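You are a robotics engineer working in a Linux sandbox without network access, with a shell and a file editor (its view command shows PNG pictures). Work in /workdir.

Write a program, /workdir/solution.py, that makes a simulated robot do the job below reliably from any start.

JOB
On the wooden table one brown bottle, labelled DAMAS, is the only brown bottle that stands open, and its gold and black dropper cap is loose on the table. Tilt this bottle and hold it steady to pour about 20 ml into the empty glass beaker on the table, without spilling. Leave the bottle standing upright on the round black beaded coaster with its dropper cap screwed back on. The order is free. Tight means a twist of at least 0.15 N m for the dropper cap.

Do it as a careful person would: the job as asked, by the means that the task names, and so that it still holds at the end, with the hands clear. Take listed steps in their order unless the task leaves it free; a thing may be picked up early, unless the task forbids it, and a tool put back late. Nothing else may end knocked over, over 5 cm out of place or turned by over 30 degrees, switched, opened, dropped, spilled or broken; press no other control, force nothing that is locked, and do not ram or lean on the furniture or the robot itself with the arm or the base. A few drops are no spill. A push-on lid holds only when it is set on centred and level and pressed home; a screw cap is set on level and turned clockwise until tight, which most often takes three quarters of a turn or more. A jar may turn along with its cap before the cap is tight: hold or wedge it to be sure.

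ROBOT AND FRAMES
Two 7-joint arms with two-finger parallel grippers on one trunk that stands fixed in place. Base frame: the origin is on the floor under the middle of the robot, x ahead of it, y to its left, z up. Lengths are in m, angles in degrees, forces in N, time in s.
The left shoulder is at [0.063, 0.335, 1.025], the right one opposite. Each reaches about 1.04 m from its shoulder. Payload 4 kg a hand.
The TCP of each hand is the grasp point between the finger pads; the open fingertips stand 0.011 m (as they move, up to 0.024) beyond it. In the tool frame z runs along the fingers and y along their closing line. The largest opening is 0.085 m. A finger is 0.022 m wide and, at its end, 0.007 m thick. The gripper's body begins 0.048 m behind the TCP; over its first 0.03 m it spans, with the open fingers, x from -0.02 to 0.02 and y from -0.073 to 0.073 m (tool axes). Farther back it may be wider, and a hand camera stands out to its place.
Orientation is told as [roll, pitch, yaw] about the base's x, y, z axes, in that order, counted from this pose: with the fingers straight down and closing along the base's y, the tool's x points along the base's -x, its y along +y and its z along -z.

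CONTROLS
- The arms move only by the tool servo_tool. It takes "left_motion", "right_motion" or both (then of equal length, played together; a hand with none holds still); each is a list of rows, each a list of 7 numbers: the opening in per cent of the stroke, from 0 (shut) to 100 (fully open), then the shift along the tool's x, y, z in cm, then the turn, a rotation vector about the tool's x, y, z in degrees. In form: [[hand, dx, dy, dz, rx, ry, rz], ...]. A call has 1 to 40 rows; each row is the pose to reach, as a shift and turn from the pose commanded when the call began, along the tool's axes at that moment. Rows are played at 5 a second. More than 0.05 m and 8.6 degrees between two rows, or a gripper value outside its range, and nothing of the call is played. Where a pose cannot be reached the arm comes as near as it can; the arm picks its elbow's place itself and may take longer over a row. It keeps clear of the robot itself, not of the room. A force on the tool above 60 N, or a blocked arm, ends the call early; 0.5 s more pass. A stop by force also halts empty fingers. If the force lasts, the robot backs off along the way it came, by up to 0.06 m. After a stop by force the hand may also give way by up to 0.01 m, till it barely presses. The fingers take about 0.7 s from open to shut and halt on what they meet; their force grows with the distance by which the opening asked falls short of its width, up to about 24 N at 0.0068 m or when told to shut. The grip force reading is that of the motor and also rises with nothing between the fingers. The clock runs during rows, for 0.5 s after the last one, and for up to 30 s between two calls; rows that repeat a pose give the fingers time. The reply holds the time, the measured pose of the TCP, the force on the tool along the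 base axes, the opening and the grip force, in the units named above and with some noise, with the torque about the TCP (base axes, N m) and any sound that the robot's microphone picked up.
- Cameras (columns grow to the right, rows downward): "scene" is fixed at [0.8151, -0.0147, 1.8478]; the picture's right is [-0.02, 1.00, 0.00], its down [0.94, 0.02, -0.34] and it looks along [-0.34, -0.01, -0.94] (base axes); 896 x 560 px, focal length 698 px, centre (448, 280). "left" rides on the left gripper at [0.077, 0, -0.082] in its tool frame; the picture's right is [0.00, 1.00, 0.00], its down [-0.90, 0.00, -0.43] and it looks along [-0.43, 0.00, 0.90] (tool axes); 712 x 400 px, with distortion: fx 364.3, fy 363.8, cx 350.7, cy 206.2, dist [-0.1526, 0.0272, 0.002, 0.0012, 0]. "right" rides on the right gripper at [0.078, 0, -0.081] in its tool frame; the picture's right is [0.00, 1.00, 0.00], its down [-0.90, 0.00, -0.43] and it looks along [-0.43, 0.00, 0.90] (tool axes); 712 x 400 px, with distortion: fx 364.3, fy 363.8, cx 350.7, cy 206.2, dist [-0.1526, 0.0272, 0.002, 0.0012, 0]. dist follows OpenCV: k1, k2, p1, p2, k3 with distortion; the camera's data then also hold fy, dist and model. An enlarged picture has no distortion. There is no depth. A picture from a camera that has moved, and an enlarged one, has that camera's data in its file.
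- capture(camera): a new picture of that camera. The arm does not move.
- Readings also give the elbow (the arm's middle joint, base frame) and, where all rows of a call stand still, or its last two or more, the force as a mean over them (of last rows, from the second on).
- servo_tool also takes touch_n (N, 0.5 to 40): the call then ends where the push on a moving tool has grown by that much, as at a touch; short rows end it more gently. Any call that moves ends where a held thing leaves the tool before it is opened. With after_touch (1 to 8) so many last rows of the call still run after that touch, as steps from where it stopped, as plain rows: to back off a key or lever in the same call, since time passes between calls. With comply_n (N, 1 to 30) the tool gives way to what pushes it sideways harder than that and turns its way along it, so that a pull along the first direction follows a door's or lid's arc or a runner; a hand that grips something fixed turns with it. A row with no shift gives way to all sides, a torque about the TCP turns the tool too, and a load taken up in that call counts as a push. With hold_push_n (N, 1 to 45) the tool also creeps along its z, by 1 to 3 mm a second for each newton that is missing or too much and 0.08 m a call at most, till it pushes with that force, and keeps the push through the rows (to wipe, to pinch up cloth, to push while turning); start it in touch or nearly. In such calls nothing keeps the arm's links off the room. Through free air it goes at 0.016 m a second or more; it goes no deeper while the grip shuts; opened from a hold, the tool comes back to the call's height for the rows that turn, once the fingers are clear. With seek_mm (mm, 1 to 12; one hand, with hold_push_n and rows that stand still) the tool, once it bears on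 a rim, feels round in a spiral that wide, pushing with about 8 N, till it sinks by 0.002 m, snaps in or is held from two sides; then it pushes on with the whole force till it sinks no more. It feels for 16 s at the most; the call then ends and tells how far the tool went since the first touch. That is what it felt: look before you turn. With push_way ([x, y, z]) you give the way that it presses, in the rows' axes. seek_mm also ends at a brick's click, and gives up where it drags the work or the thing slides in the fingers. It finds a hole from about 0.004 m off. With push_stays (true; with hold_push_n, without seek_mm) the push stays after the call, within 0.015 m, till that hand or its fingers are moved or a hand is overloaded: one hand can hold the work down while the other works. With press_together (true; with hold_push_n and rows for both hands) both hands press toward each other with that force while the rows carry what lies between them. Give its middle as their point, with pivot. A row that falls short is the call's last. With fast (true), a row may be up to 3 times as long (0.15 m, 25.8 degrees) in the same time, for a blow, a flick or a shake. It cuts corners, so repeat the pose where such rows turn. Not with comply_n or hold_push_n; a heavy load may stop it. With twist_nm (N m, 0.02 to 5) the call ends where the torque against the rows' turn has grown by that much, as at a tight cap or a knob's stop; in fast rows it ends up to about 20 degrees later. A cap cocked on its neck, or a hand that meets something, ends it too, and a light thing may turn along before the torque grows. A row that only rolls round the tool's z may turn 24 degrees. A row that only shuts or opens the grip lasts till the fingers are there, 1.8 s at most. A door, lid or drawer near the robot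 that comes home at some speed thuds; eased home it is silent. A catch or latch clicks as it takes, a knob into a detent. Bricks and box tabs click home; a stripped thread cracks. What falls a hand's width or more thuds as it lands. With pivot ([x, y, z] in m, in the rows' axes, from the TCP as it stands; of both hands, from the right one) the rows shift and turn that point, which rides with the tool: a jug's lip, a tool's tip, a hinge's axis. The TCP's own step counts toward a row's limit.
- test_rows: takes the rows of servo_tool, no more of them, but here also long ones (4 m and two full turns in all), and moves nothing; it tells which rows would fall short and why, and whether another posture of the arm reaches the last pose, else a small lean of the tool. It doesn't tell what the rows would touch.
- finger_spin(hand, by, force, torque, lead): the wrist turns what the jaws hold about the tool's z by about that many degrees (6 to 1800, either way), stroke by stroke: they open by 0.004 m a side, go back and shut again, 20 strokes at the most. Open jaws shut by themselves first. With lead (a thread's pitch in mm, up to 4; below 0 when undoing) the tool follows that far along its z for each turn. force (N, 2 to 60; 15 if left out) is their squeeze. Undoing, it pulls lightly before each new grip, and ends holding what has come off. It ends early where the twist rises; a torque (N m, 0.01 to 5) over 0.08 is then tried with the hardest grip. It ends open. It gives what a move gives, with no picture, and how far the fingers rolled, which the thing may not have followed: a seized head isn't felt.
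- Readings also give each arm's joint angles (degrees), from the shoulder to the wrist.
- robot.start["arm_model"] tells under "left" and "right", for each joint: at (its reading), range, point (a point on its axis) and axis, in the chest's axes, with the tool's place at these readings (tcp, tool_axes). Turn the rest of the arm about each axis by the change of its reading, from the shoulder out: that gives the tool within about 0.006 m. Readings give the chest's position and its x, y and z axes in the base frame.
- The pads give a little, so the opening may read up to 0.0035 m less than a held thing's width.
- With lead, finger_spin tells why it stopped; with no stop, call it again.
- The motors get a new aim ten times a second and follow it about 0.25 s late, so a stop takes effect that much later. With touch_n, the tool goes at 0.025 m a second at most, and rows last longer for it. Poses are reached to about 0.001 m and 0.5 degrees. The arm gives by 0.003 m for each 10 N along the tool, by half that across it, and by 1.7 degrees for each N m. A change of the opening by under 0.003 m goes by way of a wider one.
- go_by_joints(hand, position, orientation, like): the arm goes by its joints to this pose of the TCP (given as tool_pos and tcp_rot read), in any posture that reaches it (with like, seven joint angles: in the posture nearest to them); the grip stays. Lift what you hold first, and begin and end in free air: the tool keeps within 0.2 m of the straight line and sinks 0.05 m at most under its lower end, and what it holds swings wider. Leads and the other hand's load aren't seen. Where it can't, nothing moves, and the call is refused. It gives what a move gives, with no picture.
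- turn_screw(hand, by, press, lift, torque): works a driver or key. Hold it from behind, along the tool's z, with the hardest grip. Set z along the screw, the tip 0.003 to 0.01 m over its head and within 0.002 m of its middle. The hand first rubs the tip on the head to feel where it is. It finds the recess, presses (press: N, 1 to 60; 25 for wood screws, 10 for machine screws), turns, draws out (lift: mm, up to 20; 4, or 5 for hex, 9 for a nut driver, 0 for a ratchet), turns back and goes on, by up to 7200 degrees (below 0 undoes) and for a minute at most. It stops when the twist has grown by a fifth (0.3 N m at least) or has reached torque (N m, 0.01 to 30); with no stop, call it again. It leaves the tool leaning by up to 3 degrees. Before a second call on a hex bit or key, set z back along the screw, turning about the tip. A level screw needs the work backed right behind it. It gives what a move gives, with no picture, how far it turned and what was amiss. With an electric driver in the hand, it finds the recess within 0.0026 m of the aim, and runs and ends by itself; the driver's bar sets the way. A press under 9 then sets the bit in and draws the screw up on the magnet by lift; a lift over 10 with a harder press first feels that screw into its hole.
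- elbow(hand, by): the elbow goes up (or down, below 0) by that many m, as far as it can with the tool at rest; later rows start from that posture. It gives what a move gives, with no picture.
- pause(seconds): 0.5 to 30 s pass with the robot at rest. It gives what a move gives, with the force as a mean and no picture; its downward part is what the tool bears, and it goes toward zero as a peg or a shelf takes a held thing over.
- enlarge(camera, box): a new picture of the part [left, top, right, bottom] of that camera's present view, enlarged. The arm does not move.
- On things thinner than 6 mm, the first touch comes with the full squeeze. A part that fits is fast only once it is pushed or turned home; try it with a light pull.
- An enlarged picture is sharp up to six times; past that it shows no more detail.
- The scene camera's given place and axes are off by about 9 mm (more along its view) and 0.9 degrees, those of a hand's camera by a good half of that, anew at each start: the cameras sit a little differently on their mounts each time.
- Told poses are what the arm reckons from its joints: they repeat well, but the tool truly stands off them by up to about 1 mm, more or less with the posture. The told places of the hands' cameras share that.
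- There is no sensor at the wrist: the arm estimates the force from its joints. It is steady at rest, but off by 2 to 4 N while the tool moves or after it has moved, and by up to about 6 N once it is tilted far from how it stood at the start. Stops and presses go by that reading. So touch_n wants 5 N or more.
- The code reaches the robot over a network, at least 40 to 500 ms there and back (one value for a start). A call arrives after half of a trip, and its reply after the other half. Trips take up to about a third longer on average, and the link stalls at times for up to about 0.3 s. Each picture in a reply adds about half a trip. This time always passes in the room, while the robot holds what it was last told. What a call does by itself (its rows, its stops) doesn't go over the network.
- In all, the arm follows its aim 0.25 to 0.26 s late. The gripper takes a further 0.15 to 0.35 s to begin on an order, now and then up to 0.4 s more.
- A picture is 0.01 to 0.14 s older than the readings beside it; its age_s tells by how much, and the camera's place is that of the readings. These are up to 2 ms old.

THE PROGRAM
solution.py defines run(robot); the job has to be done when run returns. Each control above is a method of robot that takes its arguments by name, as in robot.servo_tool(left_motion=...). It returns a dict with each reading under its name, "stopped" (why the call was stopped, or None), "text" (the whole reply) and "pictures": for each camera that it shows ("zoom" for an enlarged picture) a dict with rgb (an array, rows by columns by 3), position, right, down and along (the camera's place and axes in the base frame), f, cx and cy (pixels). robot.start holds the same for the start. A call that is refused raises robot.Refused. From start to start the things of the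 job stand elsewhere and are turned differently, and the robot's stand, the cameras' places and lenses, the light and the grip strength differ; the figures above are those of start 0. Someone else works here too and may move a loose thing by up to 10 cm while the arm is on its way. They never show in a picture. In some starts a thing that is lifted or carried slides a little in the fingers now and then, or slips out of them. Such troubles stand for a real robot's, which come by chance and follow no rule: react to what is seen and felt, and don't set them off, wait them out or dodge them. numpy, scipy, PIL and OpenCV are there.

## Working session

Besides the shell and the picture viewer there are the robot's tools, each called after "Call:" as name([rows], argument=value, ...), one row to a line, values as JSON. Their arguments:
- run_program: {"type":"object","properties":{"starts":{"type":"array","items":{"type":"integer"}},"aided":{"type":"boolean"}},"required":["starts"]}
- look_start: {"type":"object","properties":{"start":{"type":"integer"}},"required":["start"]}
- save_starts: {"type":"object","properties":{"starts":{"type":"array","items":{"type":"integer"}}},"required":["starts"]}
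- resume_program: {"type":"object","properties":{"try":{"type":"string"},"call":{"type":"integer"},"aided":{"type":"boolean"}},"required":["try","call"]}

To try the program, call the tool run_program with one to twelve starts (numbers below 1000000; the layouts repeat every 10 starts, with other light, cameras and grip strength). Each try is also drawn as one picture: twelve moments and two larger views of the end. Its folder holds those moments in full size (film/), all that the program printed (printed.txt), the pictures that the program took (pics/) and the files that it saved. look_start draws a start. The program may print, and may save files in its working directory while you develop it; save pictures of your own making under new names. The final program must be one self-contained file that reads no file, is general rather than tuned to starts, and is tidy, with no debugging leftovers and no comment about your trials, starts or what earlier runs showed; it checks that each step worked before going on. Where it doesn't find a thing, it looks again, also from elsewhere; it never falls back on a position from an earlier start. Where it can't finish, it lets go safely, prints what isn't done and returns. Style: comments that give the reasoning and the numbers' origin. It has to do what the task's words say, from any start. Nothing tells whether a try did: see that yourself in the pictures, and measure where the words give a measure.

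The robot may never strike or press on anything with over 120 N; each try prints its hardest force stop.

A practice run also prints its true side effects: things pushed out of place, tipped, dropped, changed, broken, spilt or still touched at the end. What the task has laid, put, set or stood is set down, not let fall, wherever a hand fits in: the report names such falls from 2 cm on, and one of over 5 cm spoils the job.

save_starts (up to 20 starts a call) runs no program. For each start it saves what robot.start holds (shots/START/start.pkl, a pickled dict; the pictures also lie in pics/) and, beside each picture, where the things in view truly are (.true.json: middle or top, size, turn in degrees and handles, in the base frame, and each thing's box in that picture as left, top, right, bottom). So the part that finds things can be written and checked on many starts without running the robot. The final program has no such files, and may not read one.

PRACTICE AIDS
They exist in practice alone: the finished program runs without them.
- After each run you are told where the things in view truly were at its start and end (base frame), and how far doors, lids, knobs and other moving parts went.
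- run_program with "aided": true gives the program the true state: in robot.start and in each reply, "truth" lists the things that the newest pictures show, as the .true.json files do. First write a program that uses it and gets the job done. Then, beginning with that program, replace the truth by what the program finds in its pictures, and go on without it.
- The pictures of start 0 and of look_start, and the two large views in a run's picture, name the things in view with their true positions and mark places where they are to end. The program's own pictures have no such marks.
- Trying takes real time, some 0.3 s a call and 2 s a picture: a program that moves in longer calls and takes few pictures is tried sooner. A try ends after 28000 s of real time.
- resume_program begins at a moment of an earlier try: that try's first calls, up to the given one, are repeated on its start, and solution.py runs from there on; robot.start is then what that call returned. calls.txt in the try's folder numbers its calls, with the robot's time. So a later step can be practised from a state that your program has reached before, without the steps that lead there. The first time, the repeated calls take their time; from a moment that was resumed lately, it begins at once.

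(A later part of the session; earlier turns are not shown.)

```bash
cd /workdir && cat dev/src/80_job*
```

```text
# ---------------------------------------------------------------- the job

WANTED_ML = 20.0
ENOUGH_ML = 18.4    # the smallest step that starts the flow again adds up to 5 ml
# Near level, a degree of tilt frees a wedge 41 mm wide and 100 mm long, 75 mm from the lip.
ML_PER_DEGREE = 5.5
DRY_TILT = 68       # the liquid stands well below the shoulder, so nothing flows yet
# The hands' headings at the bottle while it is capped, square to each other.
CAPPING, STEADYING = -35, 55
# Of the carried bottle's foot: over the coaster's rim, yet if it slides down to the table from
# there, the fingers still have it below the shoulder.
CARRY_HEIGHT = 0.035
POURING_SLIDE = 0.012   # after more of a slide the lower finger would come too near the beaker
HOVER = 0.025       # over the place where the bottle is to stand, and so over the coaster's rim
TUBE_CLEAR = BOTTLE_HEIGHT + TUBE_LENGTH + 0.02     # a height of the collar with the tube over the neck


class Moved(Exception):
    """The beaker isn't where it was."""


def about(liked, spread):
    """Headings up to spread from the liked one, nearest first."""
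    return sorted(range(liked - spread, liked + spread + 1, 10), key=lambda heading: abs(heading - liked))


class Job(Bench):
    """The right hand handles the bottle; the left one watches the pour and handles the cap."""

    def __init__(self, robot):
        super().__init__(robot)
        self.bottle = "bottle"      # its name among the shapes, which changes once it is capped
        self.grip_heading = 0       # the right hand's heading when it last took the bottle
        self.watch = None           # the left camera's view of the beaker
        self.level = Level()
        self.tilt, self.poured = float(DRY_TILT), 0.0
        self.cap_on_neck = False

    def prepare(self):
        right = self.right
        for hand in (self.left, right):
            if hand.reading("width") < STROKE - 0.001 or not hand.calibrate(
                    self.robot.start["pictures"][hand.name]):
                hand.open_to(STROKE)
                hand.calibrate(hand.call("capture", camera=hand.name)["pictures"][hand.name])
        self.survey("bottle", "beaker", "coaster", "cap")
        # The wrist must bend the other way to hold the hand level, which takes a move by joints.
        rest = self.resting_pose()
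        right.roll_for(rest.axes)
        right.go(Pose(rest.at + [-0.08, 0, 0.04], attitude(30, 55)))
        right.change_posture(rest, [0, 5, 0, 127, 48, -34, -35])

    def resting_pose(self):
        """Where the right hand waits: above all things, and out of the left hand's way."""
        return Pose([0.58, -0.16, self.table + 0.22], attitude(30, 15))

    def look_again(self, *names):
        """Takes both hands out of the scene camera's way and finds these things anew."""
        self.raise_left(LOOKOUT)
        self.right.go(self.right.pose + 0.04 * Z, pace=CAREFUL)
        self.travel(self.right, self.resting_pose(), CAREFUL)
        self.survey(*names)

    # ------------------------------------------------------------ the bottle

    def take_bottle(self, liked, low=False):
        """Grips the bottle from the side.

        Tipped by 15 degrees the hand's motor block passes over the coaster. The low grip is for
        capping: it keeps the hand's camera under the other hand's knuckles.
        """
        right, name = self.right, self.bottle
        height, pitch, short = (0.062, 6, 0.004) if low else (0.067, 15, 0.0)

        def plan():
            goals = [Pose(self.things[name].at + height * Z, attitude(heading, pitch)).backed(short)
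                     for heading in about(liked, 10 if low else 40)]
            return self.choose(right, [[goal.backed(0.13) + 0.02 * Z, goal.backed(0.065), goal]
                                       for goal in goals], spare=[name])

        for _ in range(TRIES):
            right.open_to(STROKE)
            right.go(self.close_in(right, name, plan), pace=SLOW)
            if right.grasp(name, self.things[name]) and self.check_load():
                self.grip_heading, right.first_load = heading_of(right.pose.axes[:, 2]), right.load
                return
            self.release_bottle()
        raise Unfinished("can't get hold of the bottle")

    def release_bottle(self):
        right = self.right
        if right.holds:
            # The pictures tell its height less well than what it stands on does.
            self.things[self.bottle].at[:2] = (right.pose @ right.load).at[:2]
        right.open_to(STROKE)
        right.go(right.pose.backed(0.07), pace=CAREFUL)

    def bottle_at(self, foot, heading):
        """The right hand's pose that has the bottle upright with its foot there."""
        inside = self.right.load.inverse()
        return Pose(foot, turn(Z, heading - heading_of(inside.axes[:, 2]))) @ inside

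    def bottle_height(self):
        """Of its foot, in the right hand, over the table."""
        return (self.right.pose @ self.right.load).at[2] - self.table

    def lift_bottle(self):
        """Has the bottle in the right hand, higher than the coaster, and makes sure of the grip."""
        right = self.right
        if not right.holds:
            self.take_bottle(30)
        if self.bottle_height() < HOVER:
            right.go(right.pose + (CARRY_HEIGHT - self.bottle_height()) * Z, pace=SLOW)
        self.inspect()

    def carry(self, foot, heading):
        """Takes the upright bottle to a place slowly, as low as it can, with a look at it every 40 mm.

        A slip then isn't a fall, and the bottle doesn't drag along what it has landed on.
        """
        right = self.right

        def over(stop, height):
            return self.bottle_at([*stop[:2], self.table + height], stop[2])

        def lowest(stop):
            # Heights are known better than places: 12 mm will do below, where the sides need 20.
            return next((height for height in np.arange(CARRY_HEIGHT, 0.15, 0.005)
                         if self.clearance(right, [over(stop, height + 0.008)]) > 0.02), 0.15)

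        here = (right.pose @ right.load).at
        stops = np.linspace([*here[:2], heading_of(right.pose.axes[:, 2])], [*foot[:2], heading],
                            int(apart(here, foot) / 0.04) + 2)
        for leg in zip(stops, stops[1:]):
            height = max(map(lowest, leg))
            right.go(*(over(stop, height) for stop in leg), pace=SLOW)
            self.inspect()
        right.go(self.bottle_at(foot, heading), pace=SLOW)

    def stand_bottle(self, foot, heading):
        """Sinks the bottle onto a place by touch, and lets go only if it is borne at that height."""
        right, over = self.right, foot + HOVER * Z
        self.carry(over, heading)
        # The coaster's floor is 7 mm over the table and 14 mm under its rim.
        if not right.press_down(HOVER) or abs(self.table + self.bottle_height() - foot[2]) > 0.006:
            right.go(self.bottle_at(over, heading), pace=SLOW)
            return False
        self.things[self.bottle] = Pose(foot)
        self.release_bottle()
        seen = self.sight(right, self.bottle)
        right.go(right.pose.backed(0.03) + 0.1 * Z)
        if not (seen or self.sight(self.left, self.bottle)):
            raise Unfinished("the bottle isn't standing where it was set")
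        return True

    # ------------------------------------------------------------ pouring

    def pouring_pose(self, heading, tilt):
        """The bottle leans to the hand's left, with its lip over the beaker.

        Level, the lip is 25 mm over the rim and the bottle's belly 10 mm. It is then over the middle:
        a surge flies some 20 mm ahead, and drops creep as far back along the neck. While the bottle
        is steeper, the lip stays higher and farther back, or the lower finger would meet the glass.
        """
        spout, steep = bearing(heading + 90), np.cos(np.radians(tilt))
        lip = (self.things["beaker"].at + np.interp(steep, (0, 0.3, 0.8), (0.0, -0.008, -0.058)) * spout
               + (BEAKER_HEIGHT + 0.025 + BOTTLE_HEIGHT * max(steep - 0.15, 0)) * Z)
        upright = self.bottle_at(-BOTTLE_HEIGHT * Z - NECK_RADIUS * spout, heading)
        return Pose(lip, turn(bearing(heading), -tilt)) @ upright

    def pouring_way(self):
        """From upright beside the beaker, and higher than its rim, to level over it."""
        beaker = self.things["beaker"].at
        ways = [[self.bottle_at(beaker - 0.085 * bearing(heading + 90) + 0.085 * Z, heading),
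                 *(self.pouring_pose(heading, tilt) for tilt in (45, 65, 90))] for heading in about(0, 40)]
        return self.choose(self.right, ways, spare=["beaker"])

    def watching_pose(self, liked):
        """The left camera, under its hand, looks 20 degrees down at the beaker."""
        eye = self.things["beaker"].at + 0.11 * Z
        ways = [[self.left.looking_from(eye - 0.27 * bearing(side), attitude(side, 45, 180))]
                for side in about(liked, 20)]
        return self.choose(self.left, ways)[0]

    def beaker_picture(self, leeway):
        """A close-up of the beaker's lower half and the place of its foot, unless it has gone."""
        beaker = self.things["beaker"]
        # Falling drops may spoil one picture.
        for _ in range(2):
            view = self.left.close_up(self.watch, beaker.carry(lathe((-2, 30), (30, 30))))
            foot = locate_glass(view, beaker.at)
            if foot is not None and apart(foot, beaker.at) < leeway:
                return view, foot
        raise Moved

    def sight_beaker(self):
        self.watch = self.left.view()
        for leeway in (0.025, 0.005):
            view, foot = self.beaker_picture(leeway)
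            self.things["beaker"] = Pose([*foot[:2], self.table])
        self.level.aim(view, foot)

    def read_level(self):
        """Waits up to 15 s for the liquid to come to rest, since its waves read too high."""
        levels = [-np.inf]
        for _ in range(6):
            level, calm = self.level.read(self.beaker_picture(0.006)[0])
            # A slow wave may have a crisp edge too, so a level that ends the pour must show twice.
            if calm and (level <= ENOUGH_ML or abs(level - levels[-1]) < 0.6):
                return level
            # A puddle never has a crisp edge.
            if self.poured <= level < WANTED_ML / 4:
                return level
            levels.append(level)
            self.left.call("pause", seconds=2.5)
        return float(np.median(levels[-3:]))

    def fill(self, heading):
        """Tilts the bottle by small steps and holds it steady after each, till the beaker has enough."""
        right = self.right
        right.go(*(self.pouring_pose(heading, tilt) for tilt in (45, 57, DRY_TILT)), pace=CAREFUL)
        for _ in range(60):
            self.inspect(POURING_SLIDE)
            self.poured = self.read_level()
            if self.poured > ENOUGH_ML:
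                return
            # The joints stick and then catch up, so a step starts from the measured tilt and aims
            # at little more than half of what is missing. While the bottle is steep its surface is
            # short and a degree gives less, so steps may be longer.
            tilt = angle_between((right.pose @ right.load).axes[:, 2], Z)
            step = np.clip(0.6 * (WANTED_ML - self.poured) / ML_PER_DEGREE, 0.2, 1.1)
            self.tilt = max(self.tilt, float(tilt))
            if tilt > 115:
                break
            # After a break it goes on a little short of where it was.
            tilt = max(tilt + step * (1 + 0.25 * max(82 - tilt, 0)), self.tilt - 1.5)
            right.go(self.pouring_pose(heading, tilt), pace=(0.005, 0.8), rest=6)
        raise Unfinished("the bottle has run dry")

    def pour(self):
        left, right = self.left, self.right
        # The left camera faces the bottle's mouth; each new attempt gives it another background.
        for side in (-55, -45, -62, -38):
            self.raise_left(WATCH)
            self.lift_bottle()
            self.glance("beaker")
            waiting = self.pouring_way()[0]
            heading = round(heading_of(waiting.axes[:, 2]))
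            self.carry((waiting @ right.load).at, heading)
            self.travel(left, self.watching_pose(heading + side))
            try:
                self.sight_beaker()
                self.inspect(POURING_SLIDE)
                try:
                    self.fill(heading)
                finally:
                    right.go(*(self.pouring_pose(heading, tilt) for tilt in (DRY_TILT, 57, 45)), waiting,
                             pace=CAREFUL)
                self.poured = self.read_level()
                if self.poured > ENOUGH_ML - 1:
                    print(f"The beaker holds about {self.poured:.0f} ml.")
                    return
            except Moved:
                self.look_again("beaker")
        raise Unfinished(f"the pour doesn't get past {self.poured:.0f} ml")

    # ------------------------------------------------------------ capping

    def capping_place(self, plan):
        """Bare table where both hands have room, and the left one reaches the cap from above."""
        cap = self.things["cap"]
        places = plan.open_places(BOTTLE_RADIUS + 0.018)
        # The left hand's knuckles need 0.11 m to either side of the lying cap.
        places = places[np.abs((places - cap.at) @ np.cross(cap.axes[:, 2], Z)) > 0.11]
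        # Best is 0.5 m before the left shoulder, where that wrist can point straight down.
        for place in sorted(places, key=lambda place: apart(place, [0.57, 0.25]))[:400]:
            above = Pose(place + 0.16 * Z, attitude(CAPPING, 90))
            steady = Pose(place + 0.075 * Z, attitude(STEADYING, 6))
            if self.left.slack(above) > 0.02 and self.clearance(
                    self.right, [steady.backed(0.1), steady], emptied=True) > 0.004:
                return place
        raise Unfinished("no room on the table to cap the bottle")

    def park_bottle(self):
        self.lift_bottle()
        for _ in range(TRIES):
            plan = self.look_down()
            self.note(plan, ["cap", "coaster"])
            standing = self.stand_bottle(self.capping_place(plan), STEADYING)
            self.travel(self.right, self.resting_pose(), BRISK if standing else CAREFUL)
            if standing:
                return
        raise Unfinished("can't stand the bottle on the table")

    def take_cap(self):
        """Grips the collar from the bulb's side, 50 degrees below level, 7 mm from the fingertips.

        Rolled over, that grip holds the tube upright in full view of the hand's camera.
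        """
        left = self.left

        def plan():
            cap = self.things["cap"]
            goal = Pose(cap.at, attitude(heading_of(-cap.axes[:, 2]), 50)).backed(0.0165)
            return [goal.backed(0.11), goal.backed(0.045), goal]

        for _ in range(TRIES):
            left.open_to(0.06)
            left.roll_for(plan()[0].axes)
            left.go(self.close_in(left, "cap", plan, sharp=True), pace=SLOW)
            if left.grasp("cap", self.things["cap"]):
                left.go(left.pose + 0.03 * Z, pace=SLOW)
                return
            left.open_to(0.06)
            left.go(left.pose.backed(0.07))
        raise Unfinished("can't get hold of the cap")

    def cap_at(self, height, back=0.0):
        """The left hand's pose that has the cap upright, its collar this far over the bottle's foot."""
        inside = self.left.load.inverse()
        collar = self.things["bottle"].at + height * Z - back * bearing(CAPPING)
        return Pose(collar, turn(Z, CAPPING - heading_of(inside.axes[:, 2]))) @ inside

    def measure_cap(self):
        """Hangs the cap over the bottle, where the right camera sees it from the side.

        The left camera looks along the pads, and can hardly tell how it sits between them.
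        """
        left, right = self.left, self.right
        left.go(self.cap_at(TUBE_CLEAR + 0.02), pace=CAREFUL)
        # Looking 37 degrees down it has the table behind the pale tube.
        eye = self.things["bottle"].at + 0.38 * Z - 0.2 * bearing(STEADYING)
        self.travel(right, right.looking_from(eye, attitude(STEADYING, 12)))
        left.feel()
        guess = left.pose @ left.load
        cap = hanging_cap(right.close_up(right.view(), guess.carry(lathe((-105, 20), (40, 20)))), guess)
        if cap is None:
            raise Slipped(left)
        left.load = left.pose.inverse() @ cap

    def centre_cap(self):
        """The collar finds the thread only within 2 mm; each camera is that sure only across its view."""
        left, right = self.left, self.right
        for _ in range(TRIES):
            offset = (tube_offset(right.view(), right.pose @ right.load)
                      + tube_offset(left.view(), self.things["bottle"]))
            if np.linalg.norm(offset) < 0.001:
                return
            left.go(left.pose + -offset, pace=SLOW)

    def fit_cap(self):
        left = self.left
        if self.cap_on_neck:
            return
        self.take_cap()
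        self.raise_left(LOOKOUT)
        left.roll_for(self.cap_at(TUBE_CLEAR).axes)
        for _ in range(TRIES):
            self.measure_cap()
            # From farther back the left camera has the bottle in view.
            left.go(self.cap_at(TUBE_CLEAR, 0.09), pace=CAREFUL)
            self.take_bottle(STEADYING, low=True)
            self.sight(left, "bottle", sharp=True)
            left.go(self.cap_at(TUBE_CLEAR), self.cap_at(TUBE_CLEAR - 0.01), pace=CAREFUL)
            # 28 mm short of its seat the collar still leaves the mouth in view.
            if not left.follow(route(left.pose, [self.cap_at(SEATED + 0.028)], (0.005, 3)), touch_n=TOUCH):
                self.centre_cap()
                # On the neck's rim it would stand 12 mm higher.
                if left.press_down(0.028) and (left.pose @ left.load).at[2] - self.table < SEATED + 0.005:
                    left.open_to(0.06)
                    self.cap_on_neck = True
                    del self.things["cap"]
                    return
            left.go(self.cap_at(TUBE_CLEAR + 0.02), pace=SLOW)
            self.release_bottle()
        raise Unfinished("the cap doesn't go onto the neck")

    def screw_cap(self):
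        """The right hand keeps the bottle from turning, and its camera sees whether the cap is home."""
        left, right = self.left, self.right
        # From above, the fingertips end level with the collar's lower edge, clear of the shoulder.
        collar = Pose(self.things["bottle"].at + (SEATED + 0.0135) * Z, attitude(CAPPING, 90, 110))
        self.travel(left, Pose(collar.at + 0.004 * Z, attitude(CAPPING, 72, 180)), CAREFUL)
        for _ in range(TRIES):
            left.go(collar + 0.004 * Z, collar, pace=CAREFUL)
            # Twice the twist that is asked for; the thread's pitch is 2.5 mm.
            spin = left.call("finger_spin", hand="left", by=900, force=24, torque=0.3, lead=2.5)
            left.open_to(STROKE)
            left.go(left.pose + 0.03 * Z, pace=CAREFUL)
            twisted = "twist" in (spin["stopped"] or "")
            if twisted and collar_height(right.view(), right.pose @ right.load) < TIGHT + 0.0017:
                self.bottle = right.holds = "capped bottle"
                self.things[self.bottle] = self.things.pop("bottle")
                return
            left.roll_for(collar.axes)
            if twisted:
                # Stiff but not home: it sits askew, and turning it back lets it find the thread.
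                left.go(collar, pace=CAREFUL)
                back = -abs(spin["fingers rolled"]) - 90
                left.call("finger_spin", hand="left", by=back, force=24, lead=-2.5)
                left.open_to(STROKE)
                left.roll_for(collar.axes)
        raise Unfinished("the cap doesn't screw down")

    # ------------------------------------------------------------ the coaster

    def shelve_bottle(self):
        left, right = self.left, self.right
        self.note(self.look_down(0.12), ["coaster", "beaker"])
        for _ in range(TRIES):
            self.lift_bottle()
            expected = self.things["coaster"].at
            foot = expected + COASTER_FLOOR * Z
            ways = [[self.bottle_at(foot + HOVER * Z, heading), self.bottle_at(foot, heading),
                     self.bottle_at(foot, heading).backed(0.07)] for heading in about(40, 40)]
            heading = heading_of(self.choose(right, ways, spare=["coaster"])[0].axes[:, 2])
            self.carry(foot + HOVER * Z, heading)
            if not self.sight(left, "coaster"):
                self.look_again("coaster")
            elif apart(expected, self.things["coaster"].at) < 0.012 and self.stand_bottle(
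                    self.things["coaster"].at + COASTER_FLOOR * Z, heading):
                self.sight(left, "coaster")
                # The coaster's flat floor is 14 mm wider all round than the bottle.
                if apart(self.things["coaster"].at, self.things[self.bottle].at) < 0.014:
                    return
        raise Unfinished("can't stand the bottle in the middle of the coaster")

    # ------------------------------------------------------------ mishaps

    def put_bottle_back(self):
        """Sets it down where it last stood, unless it has slid onto the table beside the coaster."""
        right, foot = self.right, self.things[self.bottle].at
        landed = self.check_load() and self.bottle_height() < 0.005
        here = (right.pose @ right.load).at
        clear = apart(here, self.things["coaster"].at) > COASTER_RADIUS + BOTTLE_RADIUS - 0.01
        if apart(here, foot) > 0.02 and not (landed and clear):
            if np.linalg.norm(self.left.pose.at - foot) < 0.3:
                self.raise_left(LOOKOUT)
            # It goes high, since it may hang lower than is known.
            right.go(right.pose + 0.04 * Z, pace=SLOW, rest=0)
            self.travel(right, self.bottle_at(foot + 0.06 * Z, self.grip_heading), CAREFUL)
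        # The second push makes sure that the first didn't end on noise in the force.
        for _ in range(2):
            right.press_down(self.bottle_height())
        self.release_bottle()

    def put_cap_back(self):
        """Lays it where it last lay, once the tube is out of the neck and the other hand away."""
        left, right = self.left, self.right
        lying = self.things["cap"] @ left.load.inverse()
        if abs(left.twist_to(lying.axes)) > 90:
            left.go(left.pose + max(self.table + TUBE_CLEAR + 0.03 - left.pose.at[2], 0) * Z, pace=SLOW)
            left.go(left.pose + -0.05 * bearing(CAPPING), pace=CAREFUL)
            self.free_right_hand()
            left.roll_for(lying.axes)
        self.travel(left, lying + 0.04 * Z, CAREFUL)
        left.press_down(0.04)
        left.open_to(0.06)
        left.go(left.pose.backed(0.07), pace=CAREFUL)

    def free_right_hand(self):
        if self.right.holds:
            self.put_bottle_back()
            self.travel(self.right, self.resting_pose())

    def recover(self, hand):
        """After a slip: what is still in the fingers is put back, and what has fallen is looked for."""
        name, right = hand.holds, self.right
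        # The narrowest part that the fingers could still hold is the tube, 6.6 mm wide.
        if hand.reading("width") > 0.003:
            return self.put_cap_back() if name == "cap" else self.put_bottle_back()
        self.things[name].at[:2] = (hand.pose @ hand.load).at[:2]
        hand.open_to(STROKE)
        hand.go(hand.pose.backed(0.07) + 0.02 * Z, pace=CAREFUL)
        if name == "cap":
            if right.holds and collar_height(right.view(), right.pose @ right.load) < SEATED + 0.005:
                self.cap_on_neck = True
                del self.things["cap"]
                return
            self.free_right_hand()
        self.look_again(name)

    def persist(self, step):
        """Does a step, and begins it anew after a slip."""
        slip = None
        for _ in range(2 * TRIES):
            try:
                if slip:
                    self.recover(slip.hand)
                return step()
            except Slipped as error:
                print(f"Trying again, as {error}.")
                slip = error
        raise Unfinished(str(slip))

    def let_go(self):
        """Leaves both hands empty, without letting anything fall."""
        # With no width to compare with, a further slip doesn't break this off.
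        self.left.grip_width = self.right.grip_width = 0.0
        for hand, put_back in ((self.left, self.put_cap_back), (self.right, self.put_bottle_back)):
            if hand.holds:
                try:
                    put_back()
                except (Unfinished, self.robot.Refused):
                    hand.press_down(hand.pose.at[2] - self.table)
                    hand.open_to(STROKE)
```

```bash
cd /workdir && cat dev/src/20_shapes* dev/src/30_view* dev/src/50_hand*
```

```text
# ---------------------------------------------------------------- shapes

# A shape is a list of convex parts, each a cloud of points and a tint. The tint weighs the
# colour change from inside the part to outside it; with all zeros any change counts.
DARK = np.ones(3) / 3
ANY = np.zeros(3)
MILKY = -Z


def lathe(*profile):
    """Points on a body that is round about z, from (height, radius) pairs in mm."""
    angle = np.radians(np.arange(0, 360, 7.5))
    ring = np.column_stack([np.cos(angle), np.sin(angle), 0 * angle])
    return np.vstack([radius * ring + height * Z for height, radius in profile]) / 1000


def pad_shape():
    """Both open fingers in the tool frame: the dark rubber and the pale edge of its backing."""
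    angle = np.radians(np.arange(0, 91, 15))
    corner = np.column_stack([6 + 5 * np.cos(angle), 6 + 5 * np.sin(angle)])
    rim = np.vstack([[11, -26.3], corner])
    shape = []
    for side in (1, -1):
        for edge, faces, tint in ((np.vstack([rim, rim * [-1, 1]]), (42.55, 44.0), DARK),
                                  (rim[:5], (44.0, 49.05), ANY)):
            shape.append((np.array([[x, side * y, z] for x, z in edge for y in faces]) / 1000, tint))
    return shape


PADS = pad_shape()

# Sizes of the four things, measured in close-ups (m).
BOTTLE_RADIUS, BOTTLE_HEIGHT, NECK_RADIUS, SHOULDER_HEIGHT = 0.024, 0.127, 0.0093, 0.103
BEAKER_RADIUS, BEAKER_HEIGHT = 0.027, 0.073
COASTER_RADIUS, COASTER_HEIGHT, COASTER_FLOOR = 0.0625, 0.021, 0.007
COLLAR_RADIUS, TUBE_RADIUS, TUBE_LENGTH = 0.0145, 0.0033, 0.101

# Standing things have their origin in the middle of the foot. The cap has it in the middle of
# the gold collar, with z toward the bulb.
NECK = (lathe((108.5, 9.25), (127, 9.25)), DARK)
SHOULDER = (lathe((99.7, 23.8), (102.7, 23.1), (104.7, 21), (106.7, 16), (108.5, 9.25)), DARK)
LABEL = (lathe((6.3, 23.8), (99.7, 23.8)), ANY)
BULB = (lathe((12.5, 5.4), (23.3, 5.8), (25.4, 5.3), (27.2, 4.1), (28.4, 2.2), (28.8, 0.1)), DARK)
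FLANGE = (lathe((9, 8.25), (12, 8.25)), DARK)
COLLAR = (lathe((-10.1, 14.55), (9.1, 14.55), (10.1, 13.5)), ANY)
TUBE = (lathe((-16, 3.3), (-87.5, 3.3), (-100.6, 1.1)), MILKY)

# Heights of the collar's middle over the bottle's foot: resting on the thread, and screwed home.
SEATED, TIGHT = 0.1245, 0.1203
SHAPES = {
    "bottle": [NECK, SHOULDER, LABEL],
    "cap": [BULB, FLANGE, COLLAR, TUBE],
    "capped bottle": [SHOULDER, LABEL, *((cloud + TIGHT * Z, tint) for cloud, tint in (BULB, FLANGE, COLLAR))],
    "coaster": [(lathe((0, 53), (3, 58), (10, 60.5), (17, 58), (20, 53)), DARK)],
}
# As an obstacle each thing is an upright post (radius, height), the lying cap a row of them.
POSTS = {"bottle": (BOTTLE_RADIUS, BOTTLE_HEIGHT), "capped bottle": (BOTTLE_RADIUS, TIGHT + 0.03),
         "beaker": (BEAKER_RADIUS, BEAKER_HEIGHT), "coaster": (COASTER_RADIUS, COASTER_HEIGHT),
         "cap": (COLLAR_RADIUS, 2 * COLLAR_RADIUS)}


# ---------------------------------------------------------------- pictures

class View:
    """A picture with its camera, whose pose is the told one unless a better one is given."""

    def __init__(self, picture, camera=None):
        self.rgb = picture["rgb"].astype(np.float32)
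        self.size = np.array(self.rgb.shape[1::-1])
        axes = np.column_stack([picture[name] for name in ("right", "down", "along")])
        self.camera = camera or Pose(picture["position"], axes)
        self.focal = np.array([picture["f"], picture.get("fy") or picture["f"]])
        self.centre = np.array([picture["cx"], picture["cy"]])
        self.dist = picture.get("dist")

    def rays(self, points):
        """Points as directions (x / z, y / z) in the camera's axes."""
        local = (np.asarray(points) - self.camera.at) @ self.camera.axes
        return local[..., :2] / np.maximum(local[..., 2:], 0.01)

    def pixels(self, points):
        ray = self.rays(points)
        if self.dist is not None:
            k1, k2, p1, p2, k3 = self.dist
            # The lens formula folds back far outside the picture, hence the clip.
            x, y = np.moveaxis(np.clip(ray, -1.6, 1.6), -1, 0)
            rr = x * x + y * y
            gain = 1 + rr * (k1 + rr * (k2 + rr * k3))
            ray = np.stack([x * gain + 2 * p1 * x * y + p2 * (rr + 2 * x * x),
                            y * gain + 2 * p2 * x * y + p1 * (rr + 2 * y * y)], -1)
        return self.centre + self.focal * ray

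    def scale(self, point):
        """Pixels per metre at a point."""
        return self.focal[0] / max((point - self.camera.at) @ self.camera.axes[:, 2], 0.01)

    def shows(self, pixels, margin=3):
        return np.all((pixels > margin) & (pixels < self.size - margin), axis=-1)

    def sample(self, pixels, blur=0.0):
        """Colours at a two-dimensional array of pixel places."""
        image = cv2.GaussianBlur(self.rgb, (0, 0), blur) if blur else self.rgb
        return cv2.remap(image, (pixels - 0.5).astype(np.float32), None, cv2.INTER_LINEAR,
                         borderMode=cv2.BORDER_REPLICATE)


class Outline:
    """Points along the edge of each convex part of a shape, as one view sees it at a pose."""

    def __init__(self, view, shape, pose, spacing=3.0):
        points, normals, tints, parts = [], [], [], []
        for number, (cloud, tint) in enumerate(shape):
            hull = cv2.convexHull(view.rays(pose.carry(cloud)).astype(np.float32),
                                  returnPoints=False)[:, 0]
            loop = cloud[np.append(hull, hull[0])]
            way = np.linalg.norm(np.diff(view.rays(pose.carry(loop)), axis=0), axis=1)
            way = np.append(0, np.cumsum(way)) * view.focal[0]
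            stops = np.linspace(0, way[-1], int(np.clip(way[-1] / spacing, 24, 120)) * 4 + 1)
            dense = np.column_stack([np.interp(stops, way, column) for column in loop.T])
            seen = view.pixels(pose.carry(dense))
            along = seen[3::4] - seen[1::4]
            along /= np.linalg.norm(along, axis=1, keepdims=True) + 1e-9
            points.append(dense[2::4])
            normals.append(np.column_stack([along[:, 1], -along[:, 0]]))
            tints.append(np.tile(tint, (len(along), 1)))
            parts.append(np.full(len(along), number))
        self.points, self.normals = np.vstack(points), np.vstack(normals)
        self.tints, self.parts = np.vstack(tints), np.concatenate(parts)

    def steps(self, outside, inside):
        """Contrast across the edge, relative to the brightness there, in each part's own sense."""
        change = (outside - inside) / ((outside + inside).mean(-1, keepdims=True) + 30)
        signed = (change * self.tints[:, None]).sum(-1)
        either = np.abs(change).mean(-1)
        return np.where(self.tints.any(axis=1)[:, None], signed, either)


def grid(reach, pitch, *axes):
    """All shifts up to reach along these axes, pitch apart."""
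    ticks = np.arange(-round(reach / pitch), round(reach / pitch) + 1) * pitch
    return np.stack(np.meshgrid(*[ticks] * len(axes)), -1).reshape(-1, len(axes)) @ np.array(axes)


def middle_in_view(view, shape, pose):
    """The point to turn a shape about, so that a turn doesn't also shift what is seen of it."""
    points = pose.carry(Outline(view, shape, pose, spacing=12.0).points)
    return np.average(points, axis=0, weights=view.shows(view.pixels(points)) + 1e-6)


def search(view, shape, pose, shifts, gap):
    """The shift of pose at which the outline has the most contrast; gap (pixels) is the leeway."""
    edge = Outline(view, shape, pose, spacing=6.0)
    pixels = view.pixels(pose.carry(edge.points)[:, None] + shifts)
    across = gap * edge.normals[:, None]
    steps = edge.steps(view.sample(pixels + across, gap / 2), view.sample(pixels - across, gap / 2))
    # The tanh keeps a few harsh edges from outvoting a whole faint outline.
    score = (np.tanh(steps / 0.2) * view.shows(pixels)).mean(axis=0)
    return pose + shifts[score.argmax()], score.max()


def refine(view, shape, pose, shifts=(), turns=(), reaches=(6, 4, 2.5, 2), faint=0.08):
    """Draws the outline onto the nearest edges by shifting and turning the pose along given axes.

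    Returns the pose and, for each part, the share of its outline in view that lies on an edge.
    A step of less than faint hardly counts as an edge.
    """
    pivot = middle_in_view(view, shape, pose)

    def moved(amounts):
        spin = np.array(amounts[len(shifts):]) @ np.reshape(turns, (-1, 3))
        return (pose.turned(Rotation.from_rotvec(spin).as_matrix(), pivot)
                + np.array(amounts[:len(shifts)]) @ np.reshape(shifts, (-1, 3)))

    for reach in reaches:
        edge = Outline(view, shape, pose)
        pixels = view.pixels(pose.carry(edge.points))
        ticks = np.arange(-reach - 1.5, reach + 1.6, 0.5)
        line = view.sample(pixels[:, None] + ticks[:, None] * edge.normals[:, None], 0.7)
        change = line[:, 4:] - line[:, :-4]
        level = line.mean(axis=1, keepdims=True)
        steps = edge.steps(level + change / 2, level - change / 2)
        row, peak = np.arange(len(steps)), steps[:, 1:-1].argmax(axis=1) + 1
        before, top, after = steps[row, peak - 1], steps[row, peak], steps[row, peak + 1]
        summit = (top >= before) & (top >= after) & view.shows(pixels)
        offset = ticks[2:-2][peak] + summit * 0.25 * (after - before) / np.maximum(
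            2 * top - before - after, 1e-6)
        weight = summit * np.clip(top / faint, 0, 1) ** 2
        slopes = np.column_stack([
            ((view.pixels(moved(nudge).carry(edge.points)) - pixels) * edge.normals).sum(1) / 1e-4
            for nudge in 1e-4 * np.eye(len(shifts) + len(turns))])
        # One pixel's worth of damping per 10 mm or 0.1 rad holds what the picture can't tell.
        damping = np.diag([1e4] * len(shifts) + [1e2] * len(turns))
        miss = offset
        for width in reach * np.array([2, 1, 0.5, 0.35, 0.25, 0.25]):
            trust = weight / (1 + (miss / width) ** 2) ** 2
            amounts = np.linalg.solve(slopes.T * trust @ slopes + damping, slopes.T * trust @ offset)
            miss = offset - slopes @ amounts
        pose = moved(amounts)
    # The shapes are true to about 0.4 mm, which in a close view is more than a pixel.
    hits = weight * (np.abs(miss) < max(1, 0.0004 * view.scale(pose.at)))
    shown = view.shows(pixels)
    return pose, np.bincount(edge.parts, hits) / np.maximum(np.bincount(edge.parts, shown), 12)


def fit(view, shape, guess, reach, shifts, hinge=Z, swing=0, loose=False):
    """Looks for a shape up to reach from guess along two axes and swing degrees about a hinge.

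    The search goes from coarse to fine and ends with refine; loose frees the third shift there.
    """
    pivot = middle_in_view(view, shape, guess)
    scale, notch = view.scale(pivot), 4
    while True:
        pitch = max(reach / 12, 2 / scale)
        angles = np.arange(-(swing // notch), swing // notch + 1) * notch
        guess, _ = max((search(view, shape, guess.turned(turn(hinge, angle), pivot),
                               grid(reach, pitch, *shifts), max(2, 0.8 * pitch * scale))
                        for angle in angles), key=lambda found: found[1])
        if pitch * scale < 4:
            return refine(view, shape, guess, (X, Y, Z) if loose else shifts, [hinge] if swing else [])
        pivot = middle_in_view(view, shape, guess)
        reach, swing, notch = 2 * pitch, min(swing, notch), notch / 2


# ---------------------------------------------------------------- hands

class Unfinished(Exception):
    """A step of the job can't be completed."""


class Slipped(Exception):
    """What a hand holds has slid too far in its fingers, or has left them."""

    def __init__(self, hand):
        super().__init__(f"the {hand.holds} has slipped in the {hand.name} hand")
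        self.hand = hand


def box(x, y, z):
    """Points about 12 mm apart on the faces of a box, from its limits in mm."""
    ticks = [np.linspace(low, high, int(high - low) // 12 + 2) for low, high in (x, y, z)]
    points = np.stack(np.meshgrid(*ticks), -1).reshape(-1, 3)
    return points[np.isin(points[:, 0], x) | np.isin(points[:, 1], y) | np.isin(points[:, 2], z)] / 1000


# The hand's motor block, camera and wrist in its tool frame.
BODY = np.vstack([box((-55, 55), (-20, 20), (-115, -75)), box((55, 95), (-45, 45), (-110, -78)),
                  box((-42, 75), (-45, 45), (-310, -115))])
WRIST = 0.31                # from the TCP back to the wrist's joints
STRETCH = (0.243, 0.735)    # least and greatest distance from shoulder to wrist, by the arm's model
STROKE = 0.085
TOUCH = 8                   # N; the force estimate is off by up to 6 while the arm moves
UPENDED = np.diag([-1.0, 1.0, -1.0])    # the tool's axes at a roll, pitch and yaw of 0
# Metres and degrees to a row; servo_tool takes up to 0.05 and 8.6.
BRISK, CAREFUL, SLOW = (0.04, 7.0), (0.025, 5.0), (0.012, 3.0)


def route(start, stops, pace):
    """One pose to a row from start through the stops, easing in and out."""
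    poses = [start, *stops]
    marks = np.cumsum([0] + [max(np.linalg.norm(b.at - a.at) / pace[0], a.degrees_to(b) / pace[1], 1e-6)
                             for a, b in zip(poses, poses[1:])])
    count = int(np.ceil(marks[-1])) + 2
    speed = np.minimum(np.minimum(np.arange(count) + 1, count - np.arange(count)), 3)
    path = []
    for mark in marks[-1] * np.cumsum(speed) / speed.sum():
        leg = min(np.searchsorted(marks, mark), len(stops)) - 1
        path.append(poses[leg].toward(poses[leg + 1], (mark - marks[leg]) / (marks[leg + 1] - marks[leg])))
    return path


class Hand:
    """One arm with its gripper and camera. Both hands share the dict of latest readings."""

    def __init__(self, robot, name, readings):
        self.robot, self.name, self.readings = robot, name, readings
        self.side = 1 if name == "left" else -1     # the arms are mirror images
        self.shoulder = np.array([0.063, 0.335 * self.side, 1.025])
        self.opening = 100.0
        self.mount = None                    # the camera's pose in the tool frame
        self.holds, self.load = None, None   # the held thing's name and its pose in the tool frame
        self.first_load, self.grip_width = None, 0.0    # how that was when the fingers shut

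    def call(self, control, **arguments):
        reply = getattr(self.robot, control)(**arguments)
        self.readings.update(reply)
        return reply

    def reading(self, what):
        return self.readings[f"{self.name}_{what}"]

    @property
    def pose(self):
        axes = Rotation.from_euler("xyz", self.reading("tcp_rot"), degrees=True).as_matrix()
        return Pose(self.reading("tool_pos"), axes @ UPENDED)

    def slack(self, pose):
        """How far the wrist is from the nearer end of its reach at this pose."""
        stretch = np.linalg.norm(pose.backed(WRIST).at - self.shoulder)
        return min(stretch - STRETCH[0], STRETCH[1] - stretch)

    def bulk(self, emptied=False):
        """Points on the hand and on what it holds, or on the wide open hand, in the tool frame."""
        half = 500 * (STROKE if emptied else self.reading("width"))
        side = np.vstack([box((-11, 11), (half, half + 16), (-30, 24)),
                          box((-20, 20), (0, 56 + 0.4 * half), (-90, -30))])
        load = [self.load.carry(cloud[::4]) for cloud, _ in SHAPES.get(self.holds, []) if not emptied]
        return np.vstack([BODY, side, side * [1, -1, 1], *load])

    def play(self, rows, **options):
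        """Plays rows of (shift in cm, turn in degrees); returns why they were stopped, if so."""
        rows = [[self.opening, *map(float, row)] for row in rows]
        stopped = self.call("servo_tool", **{f"{self.name}_motion": rows}, **options)["stopped"]
        if stopped and self.holds:
            # If the stop was for a lost load, the fingers need a moment to shut on nothing.
            self.call("pause", seconds=0.5)
        self.feel()
        return stopped

    def feel(self):
        """Raises Slipped when the fingers have shut further on their load, once for each 5 mm."""
        if self.holds and self.reading("width") < self.grip_width - 0.005:
            self.grip_width = self.reading("width")
            raise Slipped(self)

    def follow(self, path, **options):
        # 22 rows at the briskest pace turn less than 180 degrees, where rotation vectors wrap.
        for first in range(0, len(path), 22):
            back = self.pose.inverse()
            steps = [back @ pose for pose in path[first:first + 22]]
            stopped = self.play([[*100 * step.at, *Rotation.from_matrix(step.axes).as_rotvec(degrees=True)]
                                 for step in steps], **options)
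            if stopped:
                return stopped
        return None

    def go(self, *stops, pace=BRISK, rest=1):
        """Moves through the stops, and rests there for some rows so that the arm has settled."""
        for _ in range(2):
            stopped = self.follow(route(self.pose, stops, pace) + [stops[-1]] * rest)
            if np.linalg.norm(self.pose.at - stops[-1].at) < 0.004 and self.pose.degrees_to(stops[-1]) < 2:
                return
            if stopped:
                break
            stops = stops[-1:]
        raise Unfinished(f"the {self.name} hand can't get to {stops[-1].at.round(3)} ({stopped})")

    def change_posture(self, pose, joints):
        """Goes to a pose in free air, in the posture nearest to these joint angles.

        Where the joints find no way into that posture, they are asked again a little higher up.
        """
        angles = Rotation.from_matrix(pose.axes @ UPENDED).as_euler("xyz", degrees=True)
        for rise in (0, 0.02, 0.04, 0.06):
            goal = pose + rise * Z
            try:
                self.call("go_by_joints", hand=self.name, position=goal.at.tolist(),
                          orientation=angles.tolist(), like=joints)
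            except self.robot.Refused:
                self.roll_for(goal.axes)
                self.go(goal)
            # With shoulder or wrist bent the other way, some joint is about half a turn off.
            if np.abs(np.subtract(self.reading("joint angles"), joints)).max() < 60:
                break
        self.go(pose)

    def press_down(self, depth):
        """Sinks by 10 mm a second onto something that is expected at depth; true if it met anything.

        The rows go 25 mm further, since the arm lags and gives before the force shows.
        """
        start = self.pose
        return bool(self.follow([start + -sunk * Z for sunk in np.arange(0.002, max(depth, 0) + 0.025, 0.002)],
                                touch_n=TOUCH))

    def twist_to(self, axes):
        """The roll that leaves only a swing to these axes, the way that the last joint allows."""
        *_, z, w = Rotation.from_matrix(self.pose.axes.T @ axes).as_quat()
        joint = self.side * self.reading("joint angles")[6]
        return (joint + 2 * np.degrees(np.arctan2(z, w)) + 180) % 360 - 180 - joint

    def roll_for(self, axes):
        degrees = self.twist_to(axes)
        calls = int(abs(degrees) // 170) + 1
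        for _ in range(calls if abs(degrees) > 20 else 0):
            ticks = np.linspace(0, degrees / calls, int(abs(degrees) / calls // 22) + 2)
            self.play([[0, 0, 0, 0, 0, tick] for tick in (*ticks[1:], ticks[-1])])

    def open_to(self, width):
        self.opening, self.holds = 100 * width / STROKE, None
        self.play([[0] * 6])

    def grasp(self, name, pose):
        """Shuts on a thing at this pose; true if the fingers stop at its width."""
        self.open_to(0)
        # The opening reads up to 3.5 mm short, since the pads give.
        if not -0.007 < self.reading("width") - 2 * POSTS[name][0] < 0.003:
            return False
        load = self.pose.inverse() @ pose
        self.first_load = self.load = Pose(load.at * [1, 0, 1], load.axes)    # the fingers centre it
        self.holds, self.grip_width = name, self.reading("width")
        return True

    def looking_from(self, eye, axes):
        """The pose with these axes that has the camera at eye."""
        return Pose(eye - axes @ self.mount.at, axes)

    def view(self):
        return View(self.call("capture", camera=self.name)["pictures"][self.name], self.pose @ self.mount)

    def close_up(self, view, points):
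        """An enlarged picture of the part of view that holds these points."""
        pixels = view.pixels(points)
        limits = np.clip([pixels.min(axis=0) - 8, pixels.max(axis=0) + 8], 0, view.size).astype(int)
        reply = self.call("enlarge", camera=self.name, box=limits.ravel().tolist())
        return View(reply["pictures"]["zoom"], view.camera)

    def calibrate(self, picture):
        """Finds how the camera really sits from where the open fingers show in its picture."""
        view, tool = View(picture), self.pose
        right, down, along = view.camera.axes.T
        seen, _ = search(view, PADS, tool, grid(0.012, 0.0015, right, down, 2 * along), 3)
        seen, support = refine(view, PADS, seen, view.camera.axes.T, view.camera.axes.T, (6, 5, 4, 3, 2, 2))
        found = support.mean() > 0.4
        self.mount = (seen if found else tool).inverse() @ view.camera
        return found
```

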